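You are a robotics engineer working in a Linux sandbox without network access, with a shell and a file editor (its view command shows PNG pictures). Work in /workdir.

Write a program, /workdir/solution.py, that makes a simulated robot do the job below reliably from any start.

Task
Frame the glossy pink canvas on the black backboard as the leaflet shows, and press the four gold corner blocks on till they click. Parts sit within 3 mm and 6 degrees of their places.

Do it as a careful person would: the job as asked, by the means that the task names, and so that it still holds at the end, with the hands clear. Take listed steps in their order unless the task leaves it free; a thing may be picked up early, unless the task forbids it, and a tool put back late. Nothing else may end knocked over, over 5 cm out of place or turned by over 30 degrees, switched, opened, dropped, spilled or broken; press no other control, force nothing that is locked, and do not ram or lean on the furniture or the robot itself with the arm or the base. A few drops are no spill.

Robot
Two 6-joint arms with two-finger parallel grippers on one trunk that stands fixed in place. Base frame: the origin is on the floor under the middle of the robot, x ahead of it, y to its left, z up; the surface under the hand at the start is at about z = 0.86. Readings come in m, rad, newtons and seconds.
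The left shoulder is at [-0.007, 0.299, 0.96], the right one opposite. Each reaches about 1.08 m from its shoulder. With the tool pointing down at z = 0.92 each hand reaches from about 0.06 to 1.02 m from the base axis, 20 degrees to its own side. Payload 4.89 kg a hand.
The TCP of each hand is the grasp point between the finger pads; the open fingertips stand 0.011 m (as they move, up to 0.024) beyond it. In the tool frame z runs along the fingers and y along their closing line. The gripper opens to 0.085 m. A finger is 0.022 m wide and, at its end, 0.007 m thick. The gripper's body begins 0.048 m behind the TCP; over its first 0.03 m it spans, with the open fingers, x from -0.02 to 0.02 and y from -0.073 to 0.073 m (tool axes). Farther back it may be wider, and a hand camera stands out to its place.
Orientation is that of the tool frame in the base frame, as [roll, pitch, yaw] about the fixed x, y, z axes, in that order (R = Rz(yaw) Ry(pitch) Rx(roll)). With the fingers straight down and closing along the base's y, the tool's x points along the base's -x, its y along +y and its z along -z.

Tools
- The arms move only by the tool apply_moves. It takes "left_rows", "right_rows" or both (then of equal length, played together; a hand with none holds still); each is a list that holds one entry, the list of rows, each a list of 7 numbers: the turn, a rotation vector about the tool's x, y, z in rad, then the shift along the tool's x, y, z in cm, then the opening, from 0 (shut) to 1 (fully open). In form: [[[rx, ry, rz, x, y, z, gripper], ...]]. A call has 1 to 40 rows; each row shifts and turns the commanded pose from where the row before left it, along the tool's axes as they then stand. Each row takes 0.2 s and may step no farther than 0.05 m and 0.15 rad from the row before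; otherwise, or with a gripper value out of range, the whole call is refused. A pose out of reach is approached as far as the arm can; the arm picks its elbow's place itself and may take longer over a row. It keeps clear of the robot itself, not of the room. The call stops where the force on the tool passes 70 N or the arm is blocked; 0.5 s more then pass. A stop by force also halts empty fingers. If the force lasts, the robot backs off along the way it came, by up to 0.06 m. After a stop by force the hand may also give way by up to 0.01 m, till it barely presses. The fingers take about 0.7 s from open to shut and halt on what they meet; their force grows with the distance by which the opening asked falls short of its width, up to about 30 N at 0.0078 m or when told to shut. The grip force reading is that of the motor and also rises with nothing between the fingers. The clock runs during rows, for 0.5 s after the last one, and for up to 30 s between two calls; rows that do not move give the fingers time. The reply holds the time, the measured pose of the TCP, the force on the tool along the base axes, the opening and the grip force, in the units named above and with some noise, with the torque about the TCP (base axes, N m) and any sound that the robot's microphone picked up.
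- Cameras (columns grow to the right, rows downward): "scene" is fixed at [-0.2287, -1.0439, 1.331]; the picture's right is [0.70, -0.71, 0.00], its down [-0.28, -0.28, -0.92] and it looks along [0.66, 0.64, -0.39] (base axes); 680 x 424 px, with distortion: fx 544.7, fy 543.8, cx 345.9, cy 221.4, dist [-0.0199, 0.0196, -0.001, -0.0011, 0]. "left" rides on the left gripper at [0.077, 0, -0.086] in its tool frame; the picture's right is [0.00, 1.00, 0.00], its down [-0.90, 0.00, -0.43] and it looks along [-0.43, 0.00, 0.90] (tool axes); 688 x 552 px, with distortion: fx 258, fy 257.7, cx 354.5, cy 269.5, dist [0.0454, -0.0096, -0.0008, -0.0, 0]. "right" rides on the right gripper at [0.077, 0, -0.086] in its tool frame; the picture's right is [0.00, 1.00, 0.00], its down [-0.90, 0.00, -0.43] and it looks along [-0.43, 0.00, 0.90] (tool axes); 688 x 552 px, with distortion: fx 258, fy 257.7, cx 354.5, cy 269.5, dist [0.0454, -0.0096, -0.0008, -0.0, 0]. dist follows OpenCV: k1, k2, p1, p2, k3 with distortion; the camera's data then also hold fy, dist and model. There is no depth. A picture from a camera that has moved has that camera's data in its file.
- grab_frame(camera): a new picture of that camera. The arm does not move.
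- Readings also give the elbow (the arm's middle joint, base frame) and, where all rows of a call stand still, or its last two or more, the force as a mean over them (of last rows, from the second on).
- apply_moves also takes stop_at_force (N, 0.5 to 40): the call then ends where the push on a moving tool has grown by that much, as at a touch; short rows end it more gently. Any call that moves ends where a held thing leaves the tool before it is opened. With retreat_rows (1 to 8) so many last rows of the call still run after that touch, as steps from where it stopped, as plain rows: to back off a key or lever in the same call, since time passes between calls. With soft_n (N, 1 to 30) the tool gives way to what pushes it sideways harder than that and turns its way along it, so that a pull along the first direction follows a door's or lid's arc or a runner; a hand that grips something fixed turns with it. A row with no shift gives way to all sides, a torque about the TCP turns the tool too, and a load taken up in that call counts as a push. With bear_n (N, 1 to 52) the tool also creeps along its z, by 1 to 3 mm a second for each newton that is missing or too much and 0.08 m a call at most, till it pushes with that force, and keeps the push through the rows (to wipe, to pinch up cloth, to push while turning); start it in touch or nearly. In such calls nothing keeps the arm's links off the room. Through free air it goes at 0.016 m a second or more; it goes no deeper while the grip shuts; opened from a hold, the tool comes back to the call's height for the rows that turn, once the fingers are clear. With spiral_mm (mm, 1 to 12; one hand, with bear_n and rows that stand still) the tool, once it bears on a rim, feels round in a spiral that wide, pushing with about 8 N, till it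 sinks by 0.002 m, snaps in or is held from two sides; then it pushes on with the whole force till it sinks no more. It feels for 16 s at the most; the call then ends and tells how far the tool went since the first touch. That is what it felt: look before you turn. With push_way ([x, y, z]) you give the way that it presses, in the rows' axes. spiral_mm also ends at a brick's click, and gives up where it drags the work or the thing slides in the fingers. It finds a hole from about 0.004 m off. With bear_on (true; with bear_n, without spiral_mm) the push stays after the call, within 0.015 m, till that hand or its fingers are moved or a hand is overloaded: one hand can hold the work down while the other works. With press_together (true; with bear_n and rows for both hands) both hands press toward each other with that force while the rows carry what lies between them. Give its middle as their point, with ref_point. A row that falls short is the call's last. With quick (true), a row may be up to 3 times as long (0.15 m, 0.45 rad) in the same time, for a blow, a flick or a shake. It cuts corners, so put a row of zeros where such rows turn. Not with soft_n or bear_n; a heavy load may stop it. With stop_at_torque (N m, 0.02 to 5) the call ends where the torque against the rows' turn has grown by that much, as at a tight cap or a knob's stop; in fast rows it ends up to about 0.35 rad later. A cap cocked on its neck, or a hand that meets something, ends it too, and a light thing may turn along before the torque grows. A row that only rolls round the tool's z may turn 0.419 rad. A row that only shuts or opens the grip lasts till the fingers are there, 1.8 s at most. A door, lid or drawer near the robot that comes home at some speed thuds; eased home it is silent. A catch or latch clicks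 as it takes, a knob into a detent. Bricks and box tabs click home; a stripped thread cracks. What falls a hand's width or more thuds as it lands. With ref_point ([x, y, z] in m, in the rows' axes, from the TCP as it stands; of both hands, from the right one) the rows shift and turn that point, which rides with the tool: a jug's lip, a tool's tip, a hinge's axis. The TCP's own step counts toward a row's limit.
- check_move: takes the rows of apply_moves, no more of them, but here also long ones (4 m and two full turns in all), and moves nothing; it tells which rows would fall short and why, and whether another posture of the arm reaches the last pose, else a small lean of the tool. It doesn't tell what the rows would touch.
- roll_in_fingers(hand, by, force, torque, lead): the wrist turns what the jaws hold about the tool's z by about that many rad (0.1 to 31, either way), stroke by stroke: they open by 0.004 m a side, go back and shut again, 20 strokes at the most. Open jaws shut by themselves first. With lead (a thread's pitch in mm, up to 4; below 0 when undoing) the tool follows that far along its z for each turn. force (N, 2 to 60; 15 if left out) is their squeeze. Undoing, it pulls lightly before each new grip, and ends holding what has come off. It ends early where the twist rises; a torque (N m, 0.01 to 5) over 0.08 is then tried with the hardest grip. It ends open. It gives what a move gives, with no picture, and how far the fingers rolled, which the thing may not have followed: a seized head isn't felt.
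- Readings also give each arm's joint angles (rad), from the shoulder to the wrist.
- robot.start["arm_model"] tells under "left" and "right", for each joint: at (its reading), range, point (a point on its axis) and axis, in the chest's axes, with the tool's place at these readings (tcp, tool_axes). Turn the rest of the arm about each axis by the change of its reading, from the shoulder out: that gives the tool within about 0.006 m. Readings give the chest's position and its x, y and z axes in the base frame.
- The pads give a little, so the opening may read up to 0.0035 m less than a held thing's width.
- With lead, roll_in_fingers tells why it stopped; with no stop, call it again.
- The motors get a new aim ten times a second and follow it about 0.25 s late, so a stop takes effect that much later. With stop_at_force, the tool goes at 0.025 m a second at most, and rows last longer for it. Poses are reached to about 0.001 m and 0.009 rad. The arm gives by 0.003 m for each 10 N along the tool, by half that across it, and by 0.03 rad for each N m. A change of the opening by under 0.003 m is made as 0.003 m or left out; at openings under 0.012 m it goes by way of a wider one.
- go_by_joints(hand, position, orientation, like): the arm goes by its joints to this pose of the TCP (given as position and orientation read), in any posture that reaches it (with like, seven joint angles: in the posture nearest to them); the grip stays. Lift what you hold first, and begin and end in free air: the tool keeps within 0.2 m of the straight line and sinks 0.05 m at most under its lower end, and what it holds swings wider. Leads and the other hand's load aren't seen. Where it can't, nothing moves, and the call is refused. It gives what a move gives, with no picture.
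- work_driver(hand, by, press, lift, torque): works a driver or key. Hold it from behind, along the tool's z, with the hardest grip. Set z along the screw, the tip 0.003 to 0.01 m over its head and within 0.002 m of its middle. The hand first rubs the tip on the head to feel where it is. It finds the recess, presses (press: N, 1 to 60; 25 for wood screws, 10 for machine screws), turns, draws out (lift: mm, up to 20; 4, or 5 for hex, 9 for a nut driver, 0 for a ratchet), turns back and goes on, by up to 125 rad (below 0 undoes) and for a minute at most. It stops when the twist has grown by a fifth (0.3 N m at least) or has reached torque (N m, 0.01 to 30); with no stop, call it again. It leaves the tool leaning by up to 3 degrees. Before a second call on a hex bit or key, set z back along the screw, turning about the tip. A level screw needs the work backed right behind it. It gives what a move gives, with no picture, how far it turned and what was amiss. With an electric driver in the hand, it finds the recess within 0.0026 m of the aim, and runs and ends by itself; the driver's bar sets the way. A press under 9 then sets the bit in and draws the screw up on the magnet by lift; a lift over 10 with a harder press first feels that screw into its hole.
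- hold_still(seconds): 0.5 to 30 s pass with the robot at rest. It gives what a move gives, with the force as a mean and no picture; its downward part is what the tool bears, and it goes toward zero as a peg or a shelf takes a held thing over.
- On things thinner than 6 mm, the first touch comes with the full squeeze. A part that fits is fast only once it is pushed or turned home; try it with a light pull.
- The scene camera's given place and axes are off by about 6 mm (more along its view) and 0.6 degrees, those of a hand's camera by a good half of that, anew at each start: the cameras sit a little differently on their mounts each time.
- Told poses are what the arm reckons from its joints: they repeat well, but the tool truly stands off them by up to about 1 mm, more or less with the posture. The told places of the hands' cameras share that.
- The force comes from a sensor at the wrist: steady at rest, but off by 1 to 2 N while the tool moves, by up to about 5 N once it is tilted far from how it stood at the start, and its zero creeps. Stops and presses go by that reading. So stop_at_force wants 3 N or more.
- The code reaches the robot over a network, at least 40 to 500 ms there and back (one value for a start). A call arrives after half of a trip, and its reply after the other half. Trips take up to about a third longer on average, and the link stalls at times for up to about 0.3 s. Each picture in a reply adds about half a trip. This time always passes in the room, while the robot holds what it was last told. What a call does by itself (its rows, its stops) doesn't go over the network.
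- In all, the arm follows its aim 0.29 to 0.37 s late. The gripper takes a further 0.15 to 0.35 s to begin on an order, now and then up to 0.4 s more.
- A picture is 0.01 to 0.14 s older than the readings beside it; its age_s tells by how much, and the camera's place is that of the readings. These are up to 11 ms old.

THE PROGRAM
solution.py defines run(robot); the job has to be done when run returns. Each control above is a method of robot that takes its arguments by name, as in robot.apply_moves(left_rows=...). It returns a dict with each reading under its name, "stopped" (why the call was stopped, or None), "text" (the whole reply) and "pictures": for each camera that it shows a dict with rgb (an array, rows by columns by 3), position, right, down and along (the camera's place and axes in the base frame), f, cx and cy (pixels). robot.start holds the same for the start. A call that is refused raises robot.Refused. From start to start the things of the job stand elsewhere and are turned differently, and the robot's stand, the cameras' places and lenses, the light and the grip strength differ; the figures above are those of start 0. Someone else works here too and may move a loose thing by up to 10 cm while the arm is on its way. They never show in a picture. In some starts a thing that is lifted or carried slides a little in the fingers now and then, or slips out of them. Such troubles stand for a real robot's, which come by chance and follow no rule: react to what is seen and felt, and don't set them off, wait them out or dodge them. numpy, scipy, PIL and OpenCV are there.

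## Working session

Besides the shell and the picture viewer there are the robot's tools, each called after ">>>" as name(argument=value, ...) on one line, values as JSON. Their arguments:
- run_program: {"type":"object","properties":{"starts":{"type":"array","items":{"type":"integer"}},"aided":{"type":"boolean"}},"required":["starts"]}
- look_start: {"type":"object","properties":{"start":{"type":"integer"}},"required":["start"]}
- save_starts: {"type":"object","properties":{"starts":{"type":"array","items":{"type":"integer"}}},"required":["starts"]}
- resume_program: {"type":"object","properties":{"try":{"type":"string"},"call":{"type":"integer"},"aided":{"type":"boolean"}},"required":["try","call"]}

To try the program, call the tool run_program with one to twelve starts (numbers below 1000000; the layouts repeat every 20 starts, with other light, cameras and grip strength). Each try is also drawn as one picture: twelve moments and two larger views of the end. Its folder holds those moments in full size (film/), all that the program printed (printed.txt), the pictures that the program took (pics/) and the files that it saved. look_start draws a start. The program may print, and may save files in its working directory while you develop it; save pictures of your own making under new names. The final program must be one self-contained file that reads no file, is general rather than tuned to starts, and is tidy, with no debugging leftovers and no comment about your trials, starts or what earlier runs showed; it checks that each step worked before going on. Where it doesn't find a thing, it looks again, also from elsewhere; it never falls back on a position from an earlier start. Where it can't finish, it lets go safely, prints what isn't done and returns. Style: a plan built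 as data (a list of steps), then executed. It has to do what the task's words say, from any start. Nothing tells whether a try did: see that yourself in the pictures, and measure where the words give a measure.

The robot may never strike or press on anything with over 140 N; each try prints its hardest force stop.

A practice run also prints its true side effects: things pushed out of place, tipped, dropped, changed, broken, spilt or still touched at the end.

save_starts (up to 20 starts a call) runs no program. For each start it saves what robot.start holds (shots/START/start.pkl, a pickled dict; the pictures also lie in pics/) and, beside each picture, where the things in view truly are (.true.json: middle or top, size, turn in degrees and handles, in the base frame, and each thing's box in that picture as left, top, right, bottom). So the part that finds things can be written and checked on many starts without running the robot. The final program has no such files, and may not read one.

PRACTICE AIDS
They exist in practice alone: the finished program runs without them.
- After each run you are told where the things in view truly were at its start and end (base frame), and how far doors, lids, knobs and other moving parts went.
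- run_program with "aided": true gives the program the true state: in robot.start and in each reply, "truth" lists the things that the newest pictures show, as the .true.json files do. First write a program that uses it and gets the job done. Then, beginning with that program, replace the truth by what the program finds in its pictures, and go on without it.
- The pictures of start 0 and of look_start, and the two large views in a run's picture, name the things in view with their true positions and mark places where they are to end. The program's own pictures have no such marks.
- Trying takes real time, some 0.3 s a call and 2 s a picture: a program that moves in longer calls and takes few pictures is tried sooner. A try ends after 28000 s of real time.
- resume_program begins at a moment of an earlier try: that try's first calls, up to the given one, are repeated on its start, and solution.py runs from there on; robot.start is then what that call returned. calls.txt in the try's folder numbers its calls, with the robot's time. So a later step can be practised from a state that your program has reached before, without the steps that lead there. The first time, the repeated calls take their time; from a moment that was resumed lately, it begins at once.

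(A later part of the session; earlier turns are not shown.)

```bash
cd /workdir/dev; cat p2_vision.py p2b_find.py
```

```text
# ---------------------------------------------------------------- pictures

MOUNT_DOUBT = (0.004, 0.004, 0.004, 0.006, 0.006, 0.006)


class View:
    """A picture of a hand's camera, with the grippers that may stand in it."""

    def __init__(self, picture, hand, arms):
        self.hand, self.mount, self.table_tone = hand, arms.mount[hand], arms.table_tone[hand]
        self.image = cv2.GaussianBlur(picture["rgb"].astype(np.float32), (0, 0), 0.8)
        self.told = pose(picture["position"], np.array([picture["right"], picture["down"], picture["along"]]).T)
        self.bias = arms.bias[hand]
        self.focal = np.array([picture["f"], picture.get("fy", picture["f"])])
        self.middle = np.array([picture["cx"], picture["cy"]])
        self.dist = np.array(picture.get("dist", np.zeros(5)))
        self.tool = arms.pose(hand)
        self.grippers = [(gripper_shape(arms.opening(h)), arms.pose(h)) for h in HANDS]
        self.grain = max(1.0, float(np.median(norm(self.image[:, 2:] - self.image[:, :-2]))) / 2)

    def tones(self):
        """Brightness, green over red and blue over red, as logarithms and against the table's."""
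        logs = np.log(self.image + 4)
        logs[..., 1:] -= logs[..., :1]
        return logs - self.table_tone

    @cached_property
    def unblocked(self):
        """Which pixels look past the grippers."""
        rows, columns = self.image.shape[:2]
        pixels = np.stack(np.meshgrid(np.arange(1.5, columns, 4), np.arange(1.5, rows, 4)), -1)
        rays = np.dstack([(pixels - self.middle) / self.focal, np.ones(pixels.shape[:2])]).reshape(-1, 3)
        free = self.unhidden(carry(self.camera(), rays * 0.25), margin=0.002)
        return cv2.resize(free.reshape(pixels.shape[:2]).astype(np.float32), (columns, rows))

    def camera(self, mount=None):
        return shifted(nudged(self.told, self.mount if mount is None else mount), self.bias)

    def project(self, points, mount=None):
        seen = carry(inverse(self.camera(mount)), points)
        depth = np.maximum(seen[..., 2], 1e-3)
        x, y = np.clip(seen[..., 0] / depth, -2, 2), np.clip(seen[..., 1] / depth, -2, 2)
        k1, k2, p1, p2, k3 = self.dist
        r = x * x + y * y
        bend = 1 + r * (k1 + r * (k2 + r * k3))
        return np.stack([x * bend + 2 * p1 * x * y + p2 * (r + 2 * x * x),
                         y * bend + 2 * p2 * x * y + p1 * (r + 2 * y * y)], -1) * self.focal + self.middle

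    def inside(self, pixels, border=4):
        return ((pixels > border) & (pixels < np.array(self.image.shape[1::-1]) - 1 - border)).all(-1)

    def sample(self, pixels, image=None):
        """The picture's values at an array of pixels of shape (rows, columns, 2)."""
        return cv2.remap(self.image if image is None else image, pixels.astype(np.float32), None,
                         cv2.INTER_LINEAR, borderMode=cv2.BORDER_REPLICATE)

    def unhidden(self, points, others=(), margin=0.0012):
        eye, free = self.camera()[:3, 3], np.ones(len(points), bool)
        for shape, frame in [*self.grippers, *others]:
            back = inverse(frame)
            free &= ~shape.hides(carry(back, points), carry(back, eye), margin)
        return free

    def in_sight(self, points, others=()):
        return self.inside(self.project(points)) & self.unhidden(points, others)

    def edges(self, shape, frame, others=()):
        """The shape's visible edge points: their numbers, pixels, and normals in the picture."""
        eye = carry(inverse(frame), self.camera()[:3, 3])
        sight = eye - shape.points
        facing = np.einsum("nkj,nj->nk", shape.faces, sight) / norm(sight)[:, None]
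        breadth = facing * shape.widths / norm(sight)[:, None] * self.focal[0]
        outline = facing.min(1) < 0
        clear = (facing.max(1) > 0) & (outline | (breadth.min(1) > 3))
        index = np.flatnonzero(clear & ~shape.hides(shape.points, eye, -1e-4))
        index = index[self.in_sight(carry(frame, shape.points[index]), others)]
        pixels = self.project(carry(frame, shape.points[index]))
        run = self.project(carry(frame, shape.points[index] + 1e-3 * shape.along[index])) - pixels
        keep = norm(run) > 0.2 * self.focal[0] * 1e-3 / norm(sight[index])
        return index[keep], pixels[keep], run[keep, ::-1] * (-1, 1) / norm(run[keep])[:, None]

    def seek(self, pixels, normals, reach):
        """The strongest nearby edge across each normal: its offset in pixels and how surely it is one."""
        if not len(pixels):
            return np.zeros(0), np.zeros(0)
        steps = np.arange(-reach - 1, reach + 1.01, 0.5)
        line = pixels[:, None] + normals[:, None] * steps[:, None]
        side = normals[:, None, ::-1] * (-1.5, 1.5)
        before, after = self.sample(line - side), self.sample(line + side)
        profile = (before + self.sample(line) + after) / 3
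        slope, steps = norm(profile[:, 2:] - profile[:, :-2]), steps[2:-2]
        left, middle, right = slope[:, :-2], slope[:, 1:-1], slope[:, 2:]
        askew = norm(after - before)[:, 2:-2] / 3 / np.maximum(middle, 1e-3)
        sure = ramp(middle / self.grain, 1.5, 3.5) * ramp(askew, 0.5, 0.2) * (middle >= np.maximum(left, right))
        best = np.arange(len(pixels)), (sure * np.sqrt(middle) * np.exp(-0.5 * (steps / reach) ** 2)).argmax(1)
        fine = (left[best] - right[best]) / np.minimum(left[best] - 2 * middle[best] + right[best], -1e-6) / 4
        return steps[best[1]] + np.clip(fine, -0.5, 0.5), sure[best]


def fit(views, parts, start, spread, others=(), reaches=(8, 6, 4, 3, 2, 2), mount=None):
    """Moves a frame till the edges of its parts lie on the pictures' edges.

    parts lists (shape, pose in the frame); spread is the doubt about the frame along and about its own axes.
    With a mount, that of the views' camera is fitted too, in place. Gives the frame and the share of edges met.
    """
    spread = np.array([*spread, *(MOUNT_DOUBT if mount is not None else ())], float)
    state = np.zeros(len(spread))
    if mount is not None:
        state[6:] = mount
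    share = 0.0
    for reach in reaches:
        frame, found = nudged(start, state[:6]), []
        for view in views:
            points, aims, normals, weights = [], [], [], []
            for k, (shape, seat) in enumerate(parts):
                rest = [(s, frame @ p) for n, (s, p) in enumerate(parts) if n != k]
                index, pixels, normal = view.edges(shape, frame @ seat, [*others, *rest])
                offset, sure = view.seek(pixels, normal, reach)
                points.append(carry(seat, shape.points[index]))
                aims.append(pixels + normal * offset[:, None])
                normals.append(normal)
                weights.append(sure)
            found.append([np.concatenate(item) for item in (points, aims, normals, weights)])
        weight = np.concatenate([item[3] for item in found])
        if len(weight) < 12:
            return start, 0.0

        def misses(s):
            moved, camera = nudged(start, s[:6]), s[6:] if mount is not None else None
            return np.concatenate([((view.project(carry(moved, p), camera) - aim) * n).sum(1)
                                   for view, (p, aim, n, _) in zip(views, found)])

        miss = misses(state)
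        slopes = np.array([(misses(state + step) - miss) * 1e3 for step in np.diag(spread * 1e-3)]).T
        step = np.zeros(len(state))
        for _ in range(6):
            trust = weight / (1 + ((miss + slopes @ step) / (reach / 4)) ** 2) * min(1.0, (2 / reach) ** 2)
            step = -np.linalg.solve(slopes.T @ (slopes * trust[:, None]) + np.eye(len(state)),
                                    slopes.T @ (miss * trust) + state / spread)
        state += step * spread
        if mount is not None:
            mount[:] = state[6:]
        share = float(np.mean(weight * np.exp(-0.5 * (miss + slopes @ step) ** 2)))
    return nudged(start, state[:6]), share


def locate(views, parts, frame, pivot, doubt, others=(), wide=None):
    """Fits a frame whose doubt is given in the pivot's axes; with wide, it also tries poses that far off."""
    offset = inverse(pivot) @ frame
    parts = [(shape, offset @ seat) for shape, seat in parts]

    def promise(start):
        met = []
        for view, (shape, seat) in itertools.product(views, parts):
            miss, sure = view.seek(*view.edges(shape, start @ seat, others)[1:], 5)
            met.extend(sure * np.exp(-0.5 * (miss / 3) ** 2))
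        return sum(met) / (len(met) + 10)

    best, share = fit(views, parts, pivot, doubt, others)
    if wide is not None:
        changes = np.random.default_rng(0).triangular(-1, 0, 1, (800 // len(views), 6)) * wide
        for start in sorted((nudged(pivot, change) for change in changes), key=promise)[-10:]:
            rival, rival_share = fit(views, parts, start, np.maximum(doubt, np.array(wide) / 6), others)
            if rival_share > share + 0.04:
                best, share = rival, rival_share
    return best @ offset, share


# ---------------------------------------------------------------- finding things

WORKTOP = np.array([[0.2, -0.66], [0.92, 0.66]])
CELL = 0.002


def gold(tones):
    glare = ramp(tones[..., 0], 0, 0.08) * ramp(tones[..., 1], 0.05, 0.12) * ramp(tones[..., 2], 0.8, 0.6)
    return np.maximum(ramp(tones[..., 2], -0.05, -0.4), glare)


def brown(tones):
    return ramp(tones[..., 1], -0.02, -0.08) * ramp(tones[..., 2], 0.6, 0.4)


def pink(tones):
    return ramp(tones[..., 2], 0.15, 0.4) * ramp(tones[..., 0], -0.9, -0.6)


def black(tones):
    return ramp(tones[..., 0], -0.4, -0.8)


def pale(tones):
    return ramp(tones[..., 2], 0.1, 0.3) * ramp(tones[..., 2], 0.7, 0.55) * ramp(tones[..., 0], -0.6, -0.3)


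def grid(area, step, *heights):
    axes = [np.arange(low, high, step) for low, high in np.transpose(area)]
    return np.stack(np.meshgrid(*axes, *heights, indexing="ij"), -1).astype(np.float32)


def learn_table_tone(views):
    """Takes the commonest colour on the worktop as the table's, for the camera of these views."""
    points = grid(((0.45, -0.5), (0.75, 0.5)), 0.005, [TABLE]).reshape(1, -1, 3)
    tones = np.concatenate([view.sample(view.project(points), view.tones())[0, view.in_sight(points[0])]
                            for view in views])
    alike = norm((tones[:, None, 1:] - tones[::50, 1:]) / (0.03, 0.1)) < 1
    views[0].table_tone += np.median(tones[alike[:, alike.sum(0).argmax()]], 0)


def plan_view(views, area, height, tint):
    """The pictures laid over each other on a level plane: the edges by their direction, and the tint."""
    points = grid(area, CELL, [height])[:, :, 0]
    total, weights = 0, 0.05
    for view in views:
        pixels, sight = view.project(points), view.camera()[:3, 3] - points
        weight = view.sample(pixels, view.unblocked) * view.inside(pixels) * (sight[..., 2] / norm(sight)) ** 3
        tones = view.sample(pixels, view.tones())
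        slope = np.gradient(tones, axis=0) + 1j * np.gradient(tones, axis=1)
        slope *= (1, 1.5, 0.6)
        edge = (slope ** 2).sum(-1) / ((abs(slope) ** 2).sum(-1) + 0.05 ** 2)
        total, weights = total + weight[..., None] * np.dstack([edge.real, edge.imag, tint(tones)]), weights + weight
    return (total / weights[..., None]).astype(np.float32)


def stencil(shape, rest, level, yaw):
    """What a plan view shows of the shape's section just under that level."""
    half = round(norm(carry(rest, shape.points)[:, :2]).max() / CELL) + 6
    points = grid(np.outer((-half, half + 0.5), (CELL, CELL)), CELL, [level - 0.004])[:, :, 0]
    local = carry(inverse(flat(0, 0, 0, yaw) @ rest), points.reshape(-1, 3))
    inside = (shape.distance(local) < 0).reshape(points.shape[:2]).astype(np.float32)
    soft = cv2.GaussianBlur(inside, (0, 0), 0.8)
    edge = (np.gradient(soft, axis=0) + 1j * np.gradient(soft, axis=1)) ** 2
    rim = cv2.dilate(inside, np.ones((9, 9))) - inside
    edge /= abs(edge).sum()
    return np.dstack([edge.real, edge.imag, inside / inside.sum() - 0.7 * rim / rim.sum()]).astype(np.float32)


def spot(views, shape, tint, rest, level, period, count, area=WORKTOP):
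    """The likeliest poses of a shape that rests on the table as given, with their scores."""
    plan = plan_view(views, area, TABLE + level, tint)
    yaws = np.arange(0, period - 1e-6, period / round(period * np.abs(shape.boxes).max() / 0.005))
    scores = []
    for yaw in yaws:
        kernel = stencil(shape, rest, level, yaw)
        border = [len(kernel) // 2] * 4
        scores.append(cv2.matchTemplate(cv2.copyMakeBorder(plan, *border, cv2.BORDER_CONSTANT), kernel, cv2.TM_CCORR))
    best, which = np.max(scores, 0), np.argmax(scores, 0)
    peaks = np.argwhere(best == ndimage.maximum_filter(best, 15))
    peaks = sorted(map(tuple, peaks), key=lambda peak: -best[peak])[:count]
    return [(flat(*(area[0] + np.array(peak) * CELL), TABLE, yaws[which[peak]]) @ rest, best[peak]) for peak in peaks]


class Clutter:
    """Whatever stands tall on the table: the space through which the pictures show neither table nor parts."""
    STEP, FOOT = 0.006, TABLE + 0.045

    def __init__(self, views, known):
        voxels = grid(WORKTOP, self.STEP, np.arange(self.FOOT, TABLE + 0.3, self.STEP))
        points = voxels.reshape(len(voxels), -1, 3)
        floor = plan_view(views, WORKTOP, TABLE, lambda tones: (abs(tones) < (0.35, 0.1, 0.25)).all(-1))[..., 2]
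        front = WORKTOP[0, 0] + CELL * np.argmax(floor.mean(1) > 0.25) + 0.03
        seen = filled = 0
        for view in views:
            eye, pixels = view.camera()[:3, 3], view.project(points)
            landing = eye[0] + (points[..., 0] - eye[0]) * (eye[2] - TABLE) / np.maximum(eye[2] - points[..., 2], 1e-3)
            sees = (view.sample(pixels, view.unblocked) > 0.99) & view.inside(pixels) & (landing > front)
            seen, filled = seen + sees, filled + sees * view.sample(pixels, self.foreign(view, known))
        labels = ndimage.label(((filled >= 0.8 * seen) & (seen >= 2)).reshape(voxels.shape[:3]))[0]
        self.standing = np.isin(labels, labels[..., 0]) & (labels > 0)
        self.room = ndimage.distance_transform_edt(~self.standing) * self.STEP

    @staticmethod
    def foreign(view, known):
        tones = view.tones()
        tabletop = (abs(tones) < (0.8, 0.16, 0.42)).all(-1)
        around = ndimage.median_filter((tones * tabletop[..., None])[::10, ::10], (11, 11, 1))
        against = tones - cv2.resize(around, tones.shape[1::-1])
        mask = (tones[..., 0] < -0.8) | (abs(against[..., 1]) > 0.07) | (against[..., 2] > 0.13)
        mask = cv2.morphologyEx(mask.astype(np.uint8), cv2.MORPH_OPEN, np.ones((2, 2)))
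        for shape, frame in known:
            for box in shape.boxes + [[-0.004], [0.004]]:
                corners = carry(frame, np.array(list(itertools.product(*box.T))))
                cv2.fillConvexPoly(mask, cv2.convexHull(view.project(corners).astype(np.int32)), 0)
        return cv2.dilate(mask, np.ones((7, 7))).astype(np.float32)

    def distance(self, points):
        cells = (points - (*WORKTOP[0], self.FOOT)) / self.STEP
        within = np.clip(cells, 0, np.array(self.room.shape) - 1)
        return np.hypot(ndimage.map_coordinates(self.room, within.T, order=1), norm(cells - within) * self.STEP)
```

```bash
cd /workdir/dev; cat p3_arms.py hooks.py off.py
```

```text
# ---------------------------------------------------------------- arms

class Arms:
    """Both arms, moved by poses in the base frame."""

    def __init__(self, robot):
        self.robot, self.reading, self.snapped = robot, robot.start, False
        self.mount = {hand: np.zeros(6) for hand in HANDS}
        self.bias = {hand: np.zeros(3) for hand in HANDS}
        self.table_tone = {hand: np.zeros(3, np.float32) for hand in HANDS}
        self.grip = {hand: self.opening(hand) for hand in HANDS}

    def pose(self, hand):
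        axes = Rotation.from_euler("xyz", self.reading[hand + "_orientation"]).as_matrix()
        return pose(self.reading[hand + "_position"] + self.bias[hand], axes)

    def opening(self, hand):
        return float(np.clip(self.reading[hand + "_opening"], 0, FULL_OPENING))

    def force(self, hand):
        return np.array(self.reading.get(hand + "_mean force", self.reading[hand + "_wrist_force"]))

    def look(self, hand):
        reply = self.robot.grab_frame(camera=hand)
        self.reading = {**self.reading, **reply}
        return View(reply["pictures"][hand], hand, self)

    def path(self, hand, goals, step):
        """Poses from the tool's through the goals; the heading never passes through the wrist's stop."""
        poses = [self.pose(hand)]
        for goal in goals:
            here = poses[-1]
            (swing, heading), (last_swing, last_heading) = swing_and_heading(here), swing_and_heading(goal)
            angle = np.hypot(norm(last_swing - swing), last_heading - heading)
            count = int(max(gap(here, goal) / step, angle / 0.12)) + 1
            for t in np.arange(1, count + 1) / count:
                axes = turn(swing + t * (last_swing - swing)) @ pointing(heading + t * (last_heading - heading))
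                poses.append(pose(here[:3, 3] + t * (goal[:3, 3] - here[:3, 3]), axes))
        return poses

    def rows(self, hand, poses):
        steps = [inverse(a) @ b for a, b in zip(poses, poses[1:])]
        opening = min(1.0, self.grip[hand] / FULL_OPENING)
        return [[*map(float, rotvec(s)), *map(float, s[:3, 3] * 100), opening] for s in steps]

    def play(self, paths, rest=0, **options):
        """Runs the paths together; gives the reason of a stop. Only a move that feels its way may stop."""
        count = max(map(len, paths.values())) + rest
        rows = {hand: self.rows(hand, poses + poses[-1:] * (count - len(poses))) for hand, poses in paths.items()}
        for first in range(0, count - 1, 40):
            try:
                self.reading = self.robot.apply_moves(
                    **{hand + "_rows": [rows[hand][first:first + 40]] for hand in rows}, **options)
            except self.robot.Refused as refusal:
                raise Setback(f"a move was refused ({refusal})") from refusal
            self.snapped |= any(sound in str(self.reading.get("heard")) for sound in ("snap", "click"))
            if self.reading["stopped"] and not options:
                raise Setback(self.reading["stopped"])
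            if self.reading["stopped"]:
                return self.reading["stopped"]
        return None

    def move(self, hand, *goals, step=0.04, **options):
        return self.play({hand: self.path(hand, goals, step)}, **options)

    def move_both(self, goals, step=0.04, **options):
        return self.play({hand: self.path(hand, [goal], step) for hand, goal in goals.items()}, **options)

    def feel(self, hand, goal, force=5):
        """Goes slowly toward the goal till it is there or touches; gives the way that is left."""
        self.move(hand, goal, step=0.003, stop_at_force=force)
        return gap(self.pose(hand), goal)

    def bear(self, hand, force, **options):
        self.play({hand: [self.pose(hand)]}, rest=10, bear_n=force, **options)

    def back_off(self, hand, distance):
        self.move(hand, self.pose(hand) @ pose(-Z * distance), step=0.015)

    def set_grip(self, hand, opening):
        self.grip[hand] = opening
        self.play({hand: [self.pose(hand)]}, rest=1)
        return self.opening(hand)


def eye_on(target, distance, heading, tilt=0.0, above=0.2):
    """The tool's pose at which its camera sees the target at that distance, a little above the picture's middle."""
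    axes = pointing(heading, tilt)
    sight = np.array([-np.sin(0.443 - above), 0, np.cos(0.443 - above)])
    return pose(target - axes @ (CAMERA + sight * distance), axes)


# ---- dev hooks
import pickle, time
np.set_printoptions(precision=4, suppress=True, linewidth=170)
TRUTH = []
_look, _play = Arms.look, Arms.play
COUNT = [0]
VERBOSE = [True]
def look(self, hand):
    v = _look(self, hand); COUNT[0] += 1; v.number = COUNT[0]
    if self.reading.get('truth'): TRUTH[:] = self.reading['truth']
    pic = self.reading['pictures'][hand]
    pickle.dump(dict(pic=pic, hand=hand, reading={k: x for k, x in self.reading.items() if k != 'pictures'}, mount={h: m.copy() for h, m in self.mount.items()}, bias={h: m.copy() for h, m in self.bias.items()}), open('v%03d.pkl' % COUNT[0], 'wb'))
    if VERBOSE[0]: print('   look', COUNT[0], hand)
    return v
def play(self, paths, rest=0, **o):
    s = _play(self, paths, rest, **o); r = self.reading
    extra = [l for l in r['text'].split('\n') if not l.startswith(('left_', 'right_', 'chest', 'clock')) and 'joints allow' not in l]
    if VERBOSE[0]:
        print('   t%.0f' % r['clock'], *['%s %s e%s F%s op %.1f' % (h[0], np.round(self.pose(h)[:3, 3] * 1000, 1), np.round((self.pose(h) - p[-1])[:3, 3] * 1000, 1), r[h + '_wrist_force'], r[h + '_opening'] * 1000) for h, p in paths.items()], *o.keys(), *extra)
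    return s
Arms.look, Arms.play = look, play
def fmt(T):
    return '%s rpy%s' % (np.round(T[:3, 3] * 1000, 1), np.round(Rotation.from_matrix(T[:3, :3]).as_euler('xyz', degrees=True), 1))
def true_poses(things, name):
    out = []
    for t in things:
        if t['name'] != name: continue
        c, yaw = np.array(t['centre']), np.radians(t['yaw'])
        if name == 'corner block':
            out.append(pose(c, turn(Z * (yaw + np.pi)) @ turn(Y * np.radians(t['tilt']))) @ pose((0, 0, -0.0285)))
        else:
            out.append(flat(c[0], c[1], c[2] - t['size'][2] / 2, yaw))
    return out
import os,sys,glob,json
src=''.join(open('/workdir/dev/'+f).read() for f in ('p1_geom.py','p2_vision.py','p2b_find.py','p3_arms.py','hooks.py') if os.path.exists('/workdir/dev/'+f))
exec(compile(src,'lib','exec'))
class FakeRobot:
    def __init__(s,r): s.start=r
def load(run,n,mount=None,bias=None):
    d=pickle.load(open(glob.glob(f'/workdir/runs/{run}*')[0]+'/v%03d.pkl'%n,'rb')); a=Arms(FakeRobot(d['reading'])); a.mount=mount or d['mount']; a.bias=bias or d['bias']
    v=View(d['pic'],d['hand'],a); v.rgb=d['pic']['rgb']; v.truth=d['reading'].get('truth'); v.arms=a; v.reading=d['reading']; return v
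def draw(v,items,sc=2,crop=None,others=(),allpts=False):
    im=cv2.resize(v.rgb[:,:,::-1],None,fx=sc,fy=sc,interpolation=cv2.INTER_CUBIC)
    cols=[(255,0,0),(0,0,255),(0,255,0),(255,0,255),(255,255,0)]
    for k,(s,T) in enumerate(items):
        px=v.project(carry(T,s.points)) if allpts else v.edges(s,T,[*others,*[it for j,it in enumerate(items) if j!=k]])[1]
        for u in px: cv2.circle(im,tuple(int(a) for a in((u+.5)*sc)),1,cols[k%5],-1)
    if crop is not None:
        if len(crop)==3:
            c=v.project(np.array(crop[0])); x0=int(np.clip(c[0]-crop[1]//2,0,688-crop[1])); y0=int(np.clip(c[1]-crop[2]//2,0,552-crop[2])); crop=(x0,y0,x0+crop[1],y0+crop[2])
        im=im[int(crop[1]*sc):int(crop[3]*sc),int(crop[0]*sc):int(crop[2]*sc)]
    return im
def sheet(ims,cols,name='a.jpg'):
    ims=list(ims)
    while len(ims)%cols: ims.append(ims[0]*0)
    cv2.imwrite('/workdir/v/'+name,np.vstack([np.hstack(ims[i:i+cols]) for i in range(0,len(ims),cols)]))
def loadrun(run,ns=range(1,13),last=19):
    l=load(run,last); return [load(run,n,l.arms.mount,l.arms.bias) for n in ns]
def truth_of(views):
    out=[]
    for v in views:
        for t in v.truth or []:
            if not any(u['name']==t['name'] and norm(np.array(u['centre'])-t['centre'])<.004 for u in out): out.append(t)
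    return out
def loadrun(run,ns=range(1,13),last=19):
    l=load(run,last); vs=[load(run,n,l.arms.mount,l.arms.bias) for n in ns]
    for v in vs: v.table_tone=l.arms.table_tone[v.hand]
    for h in HANDS: learn_table_tone([v for v in vs[:12] if v.hand==h])
    return vs
```

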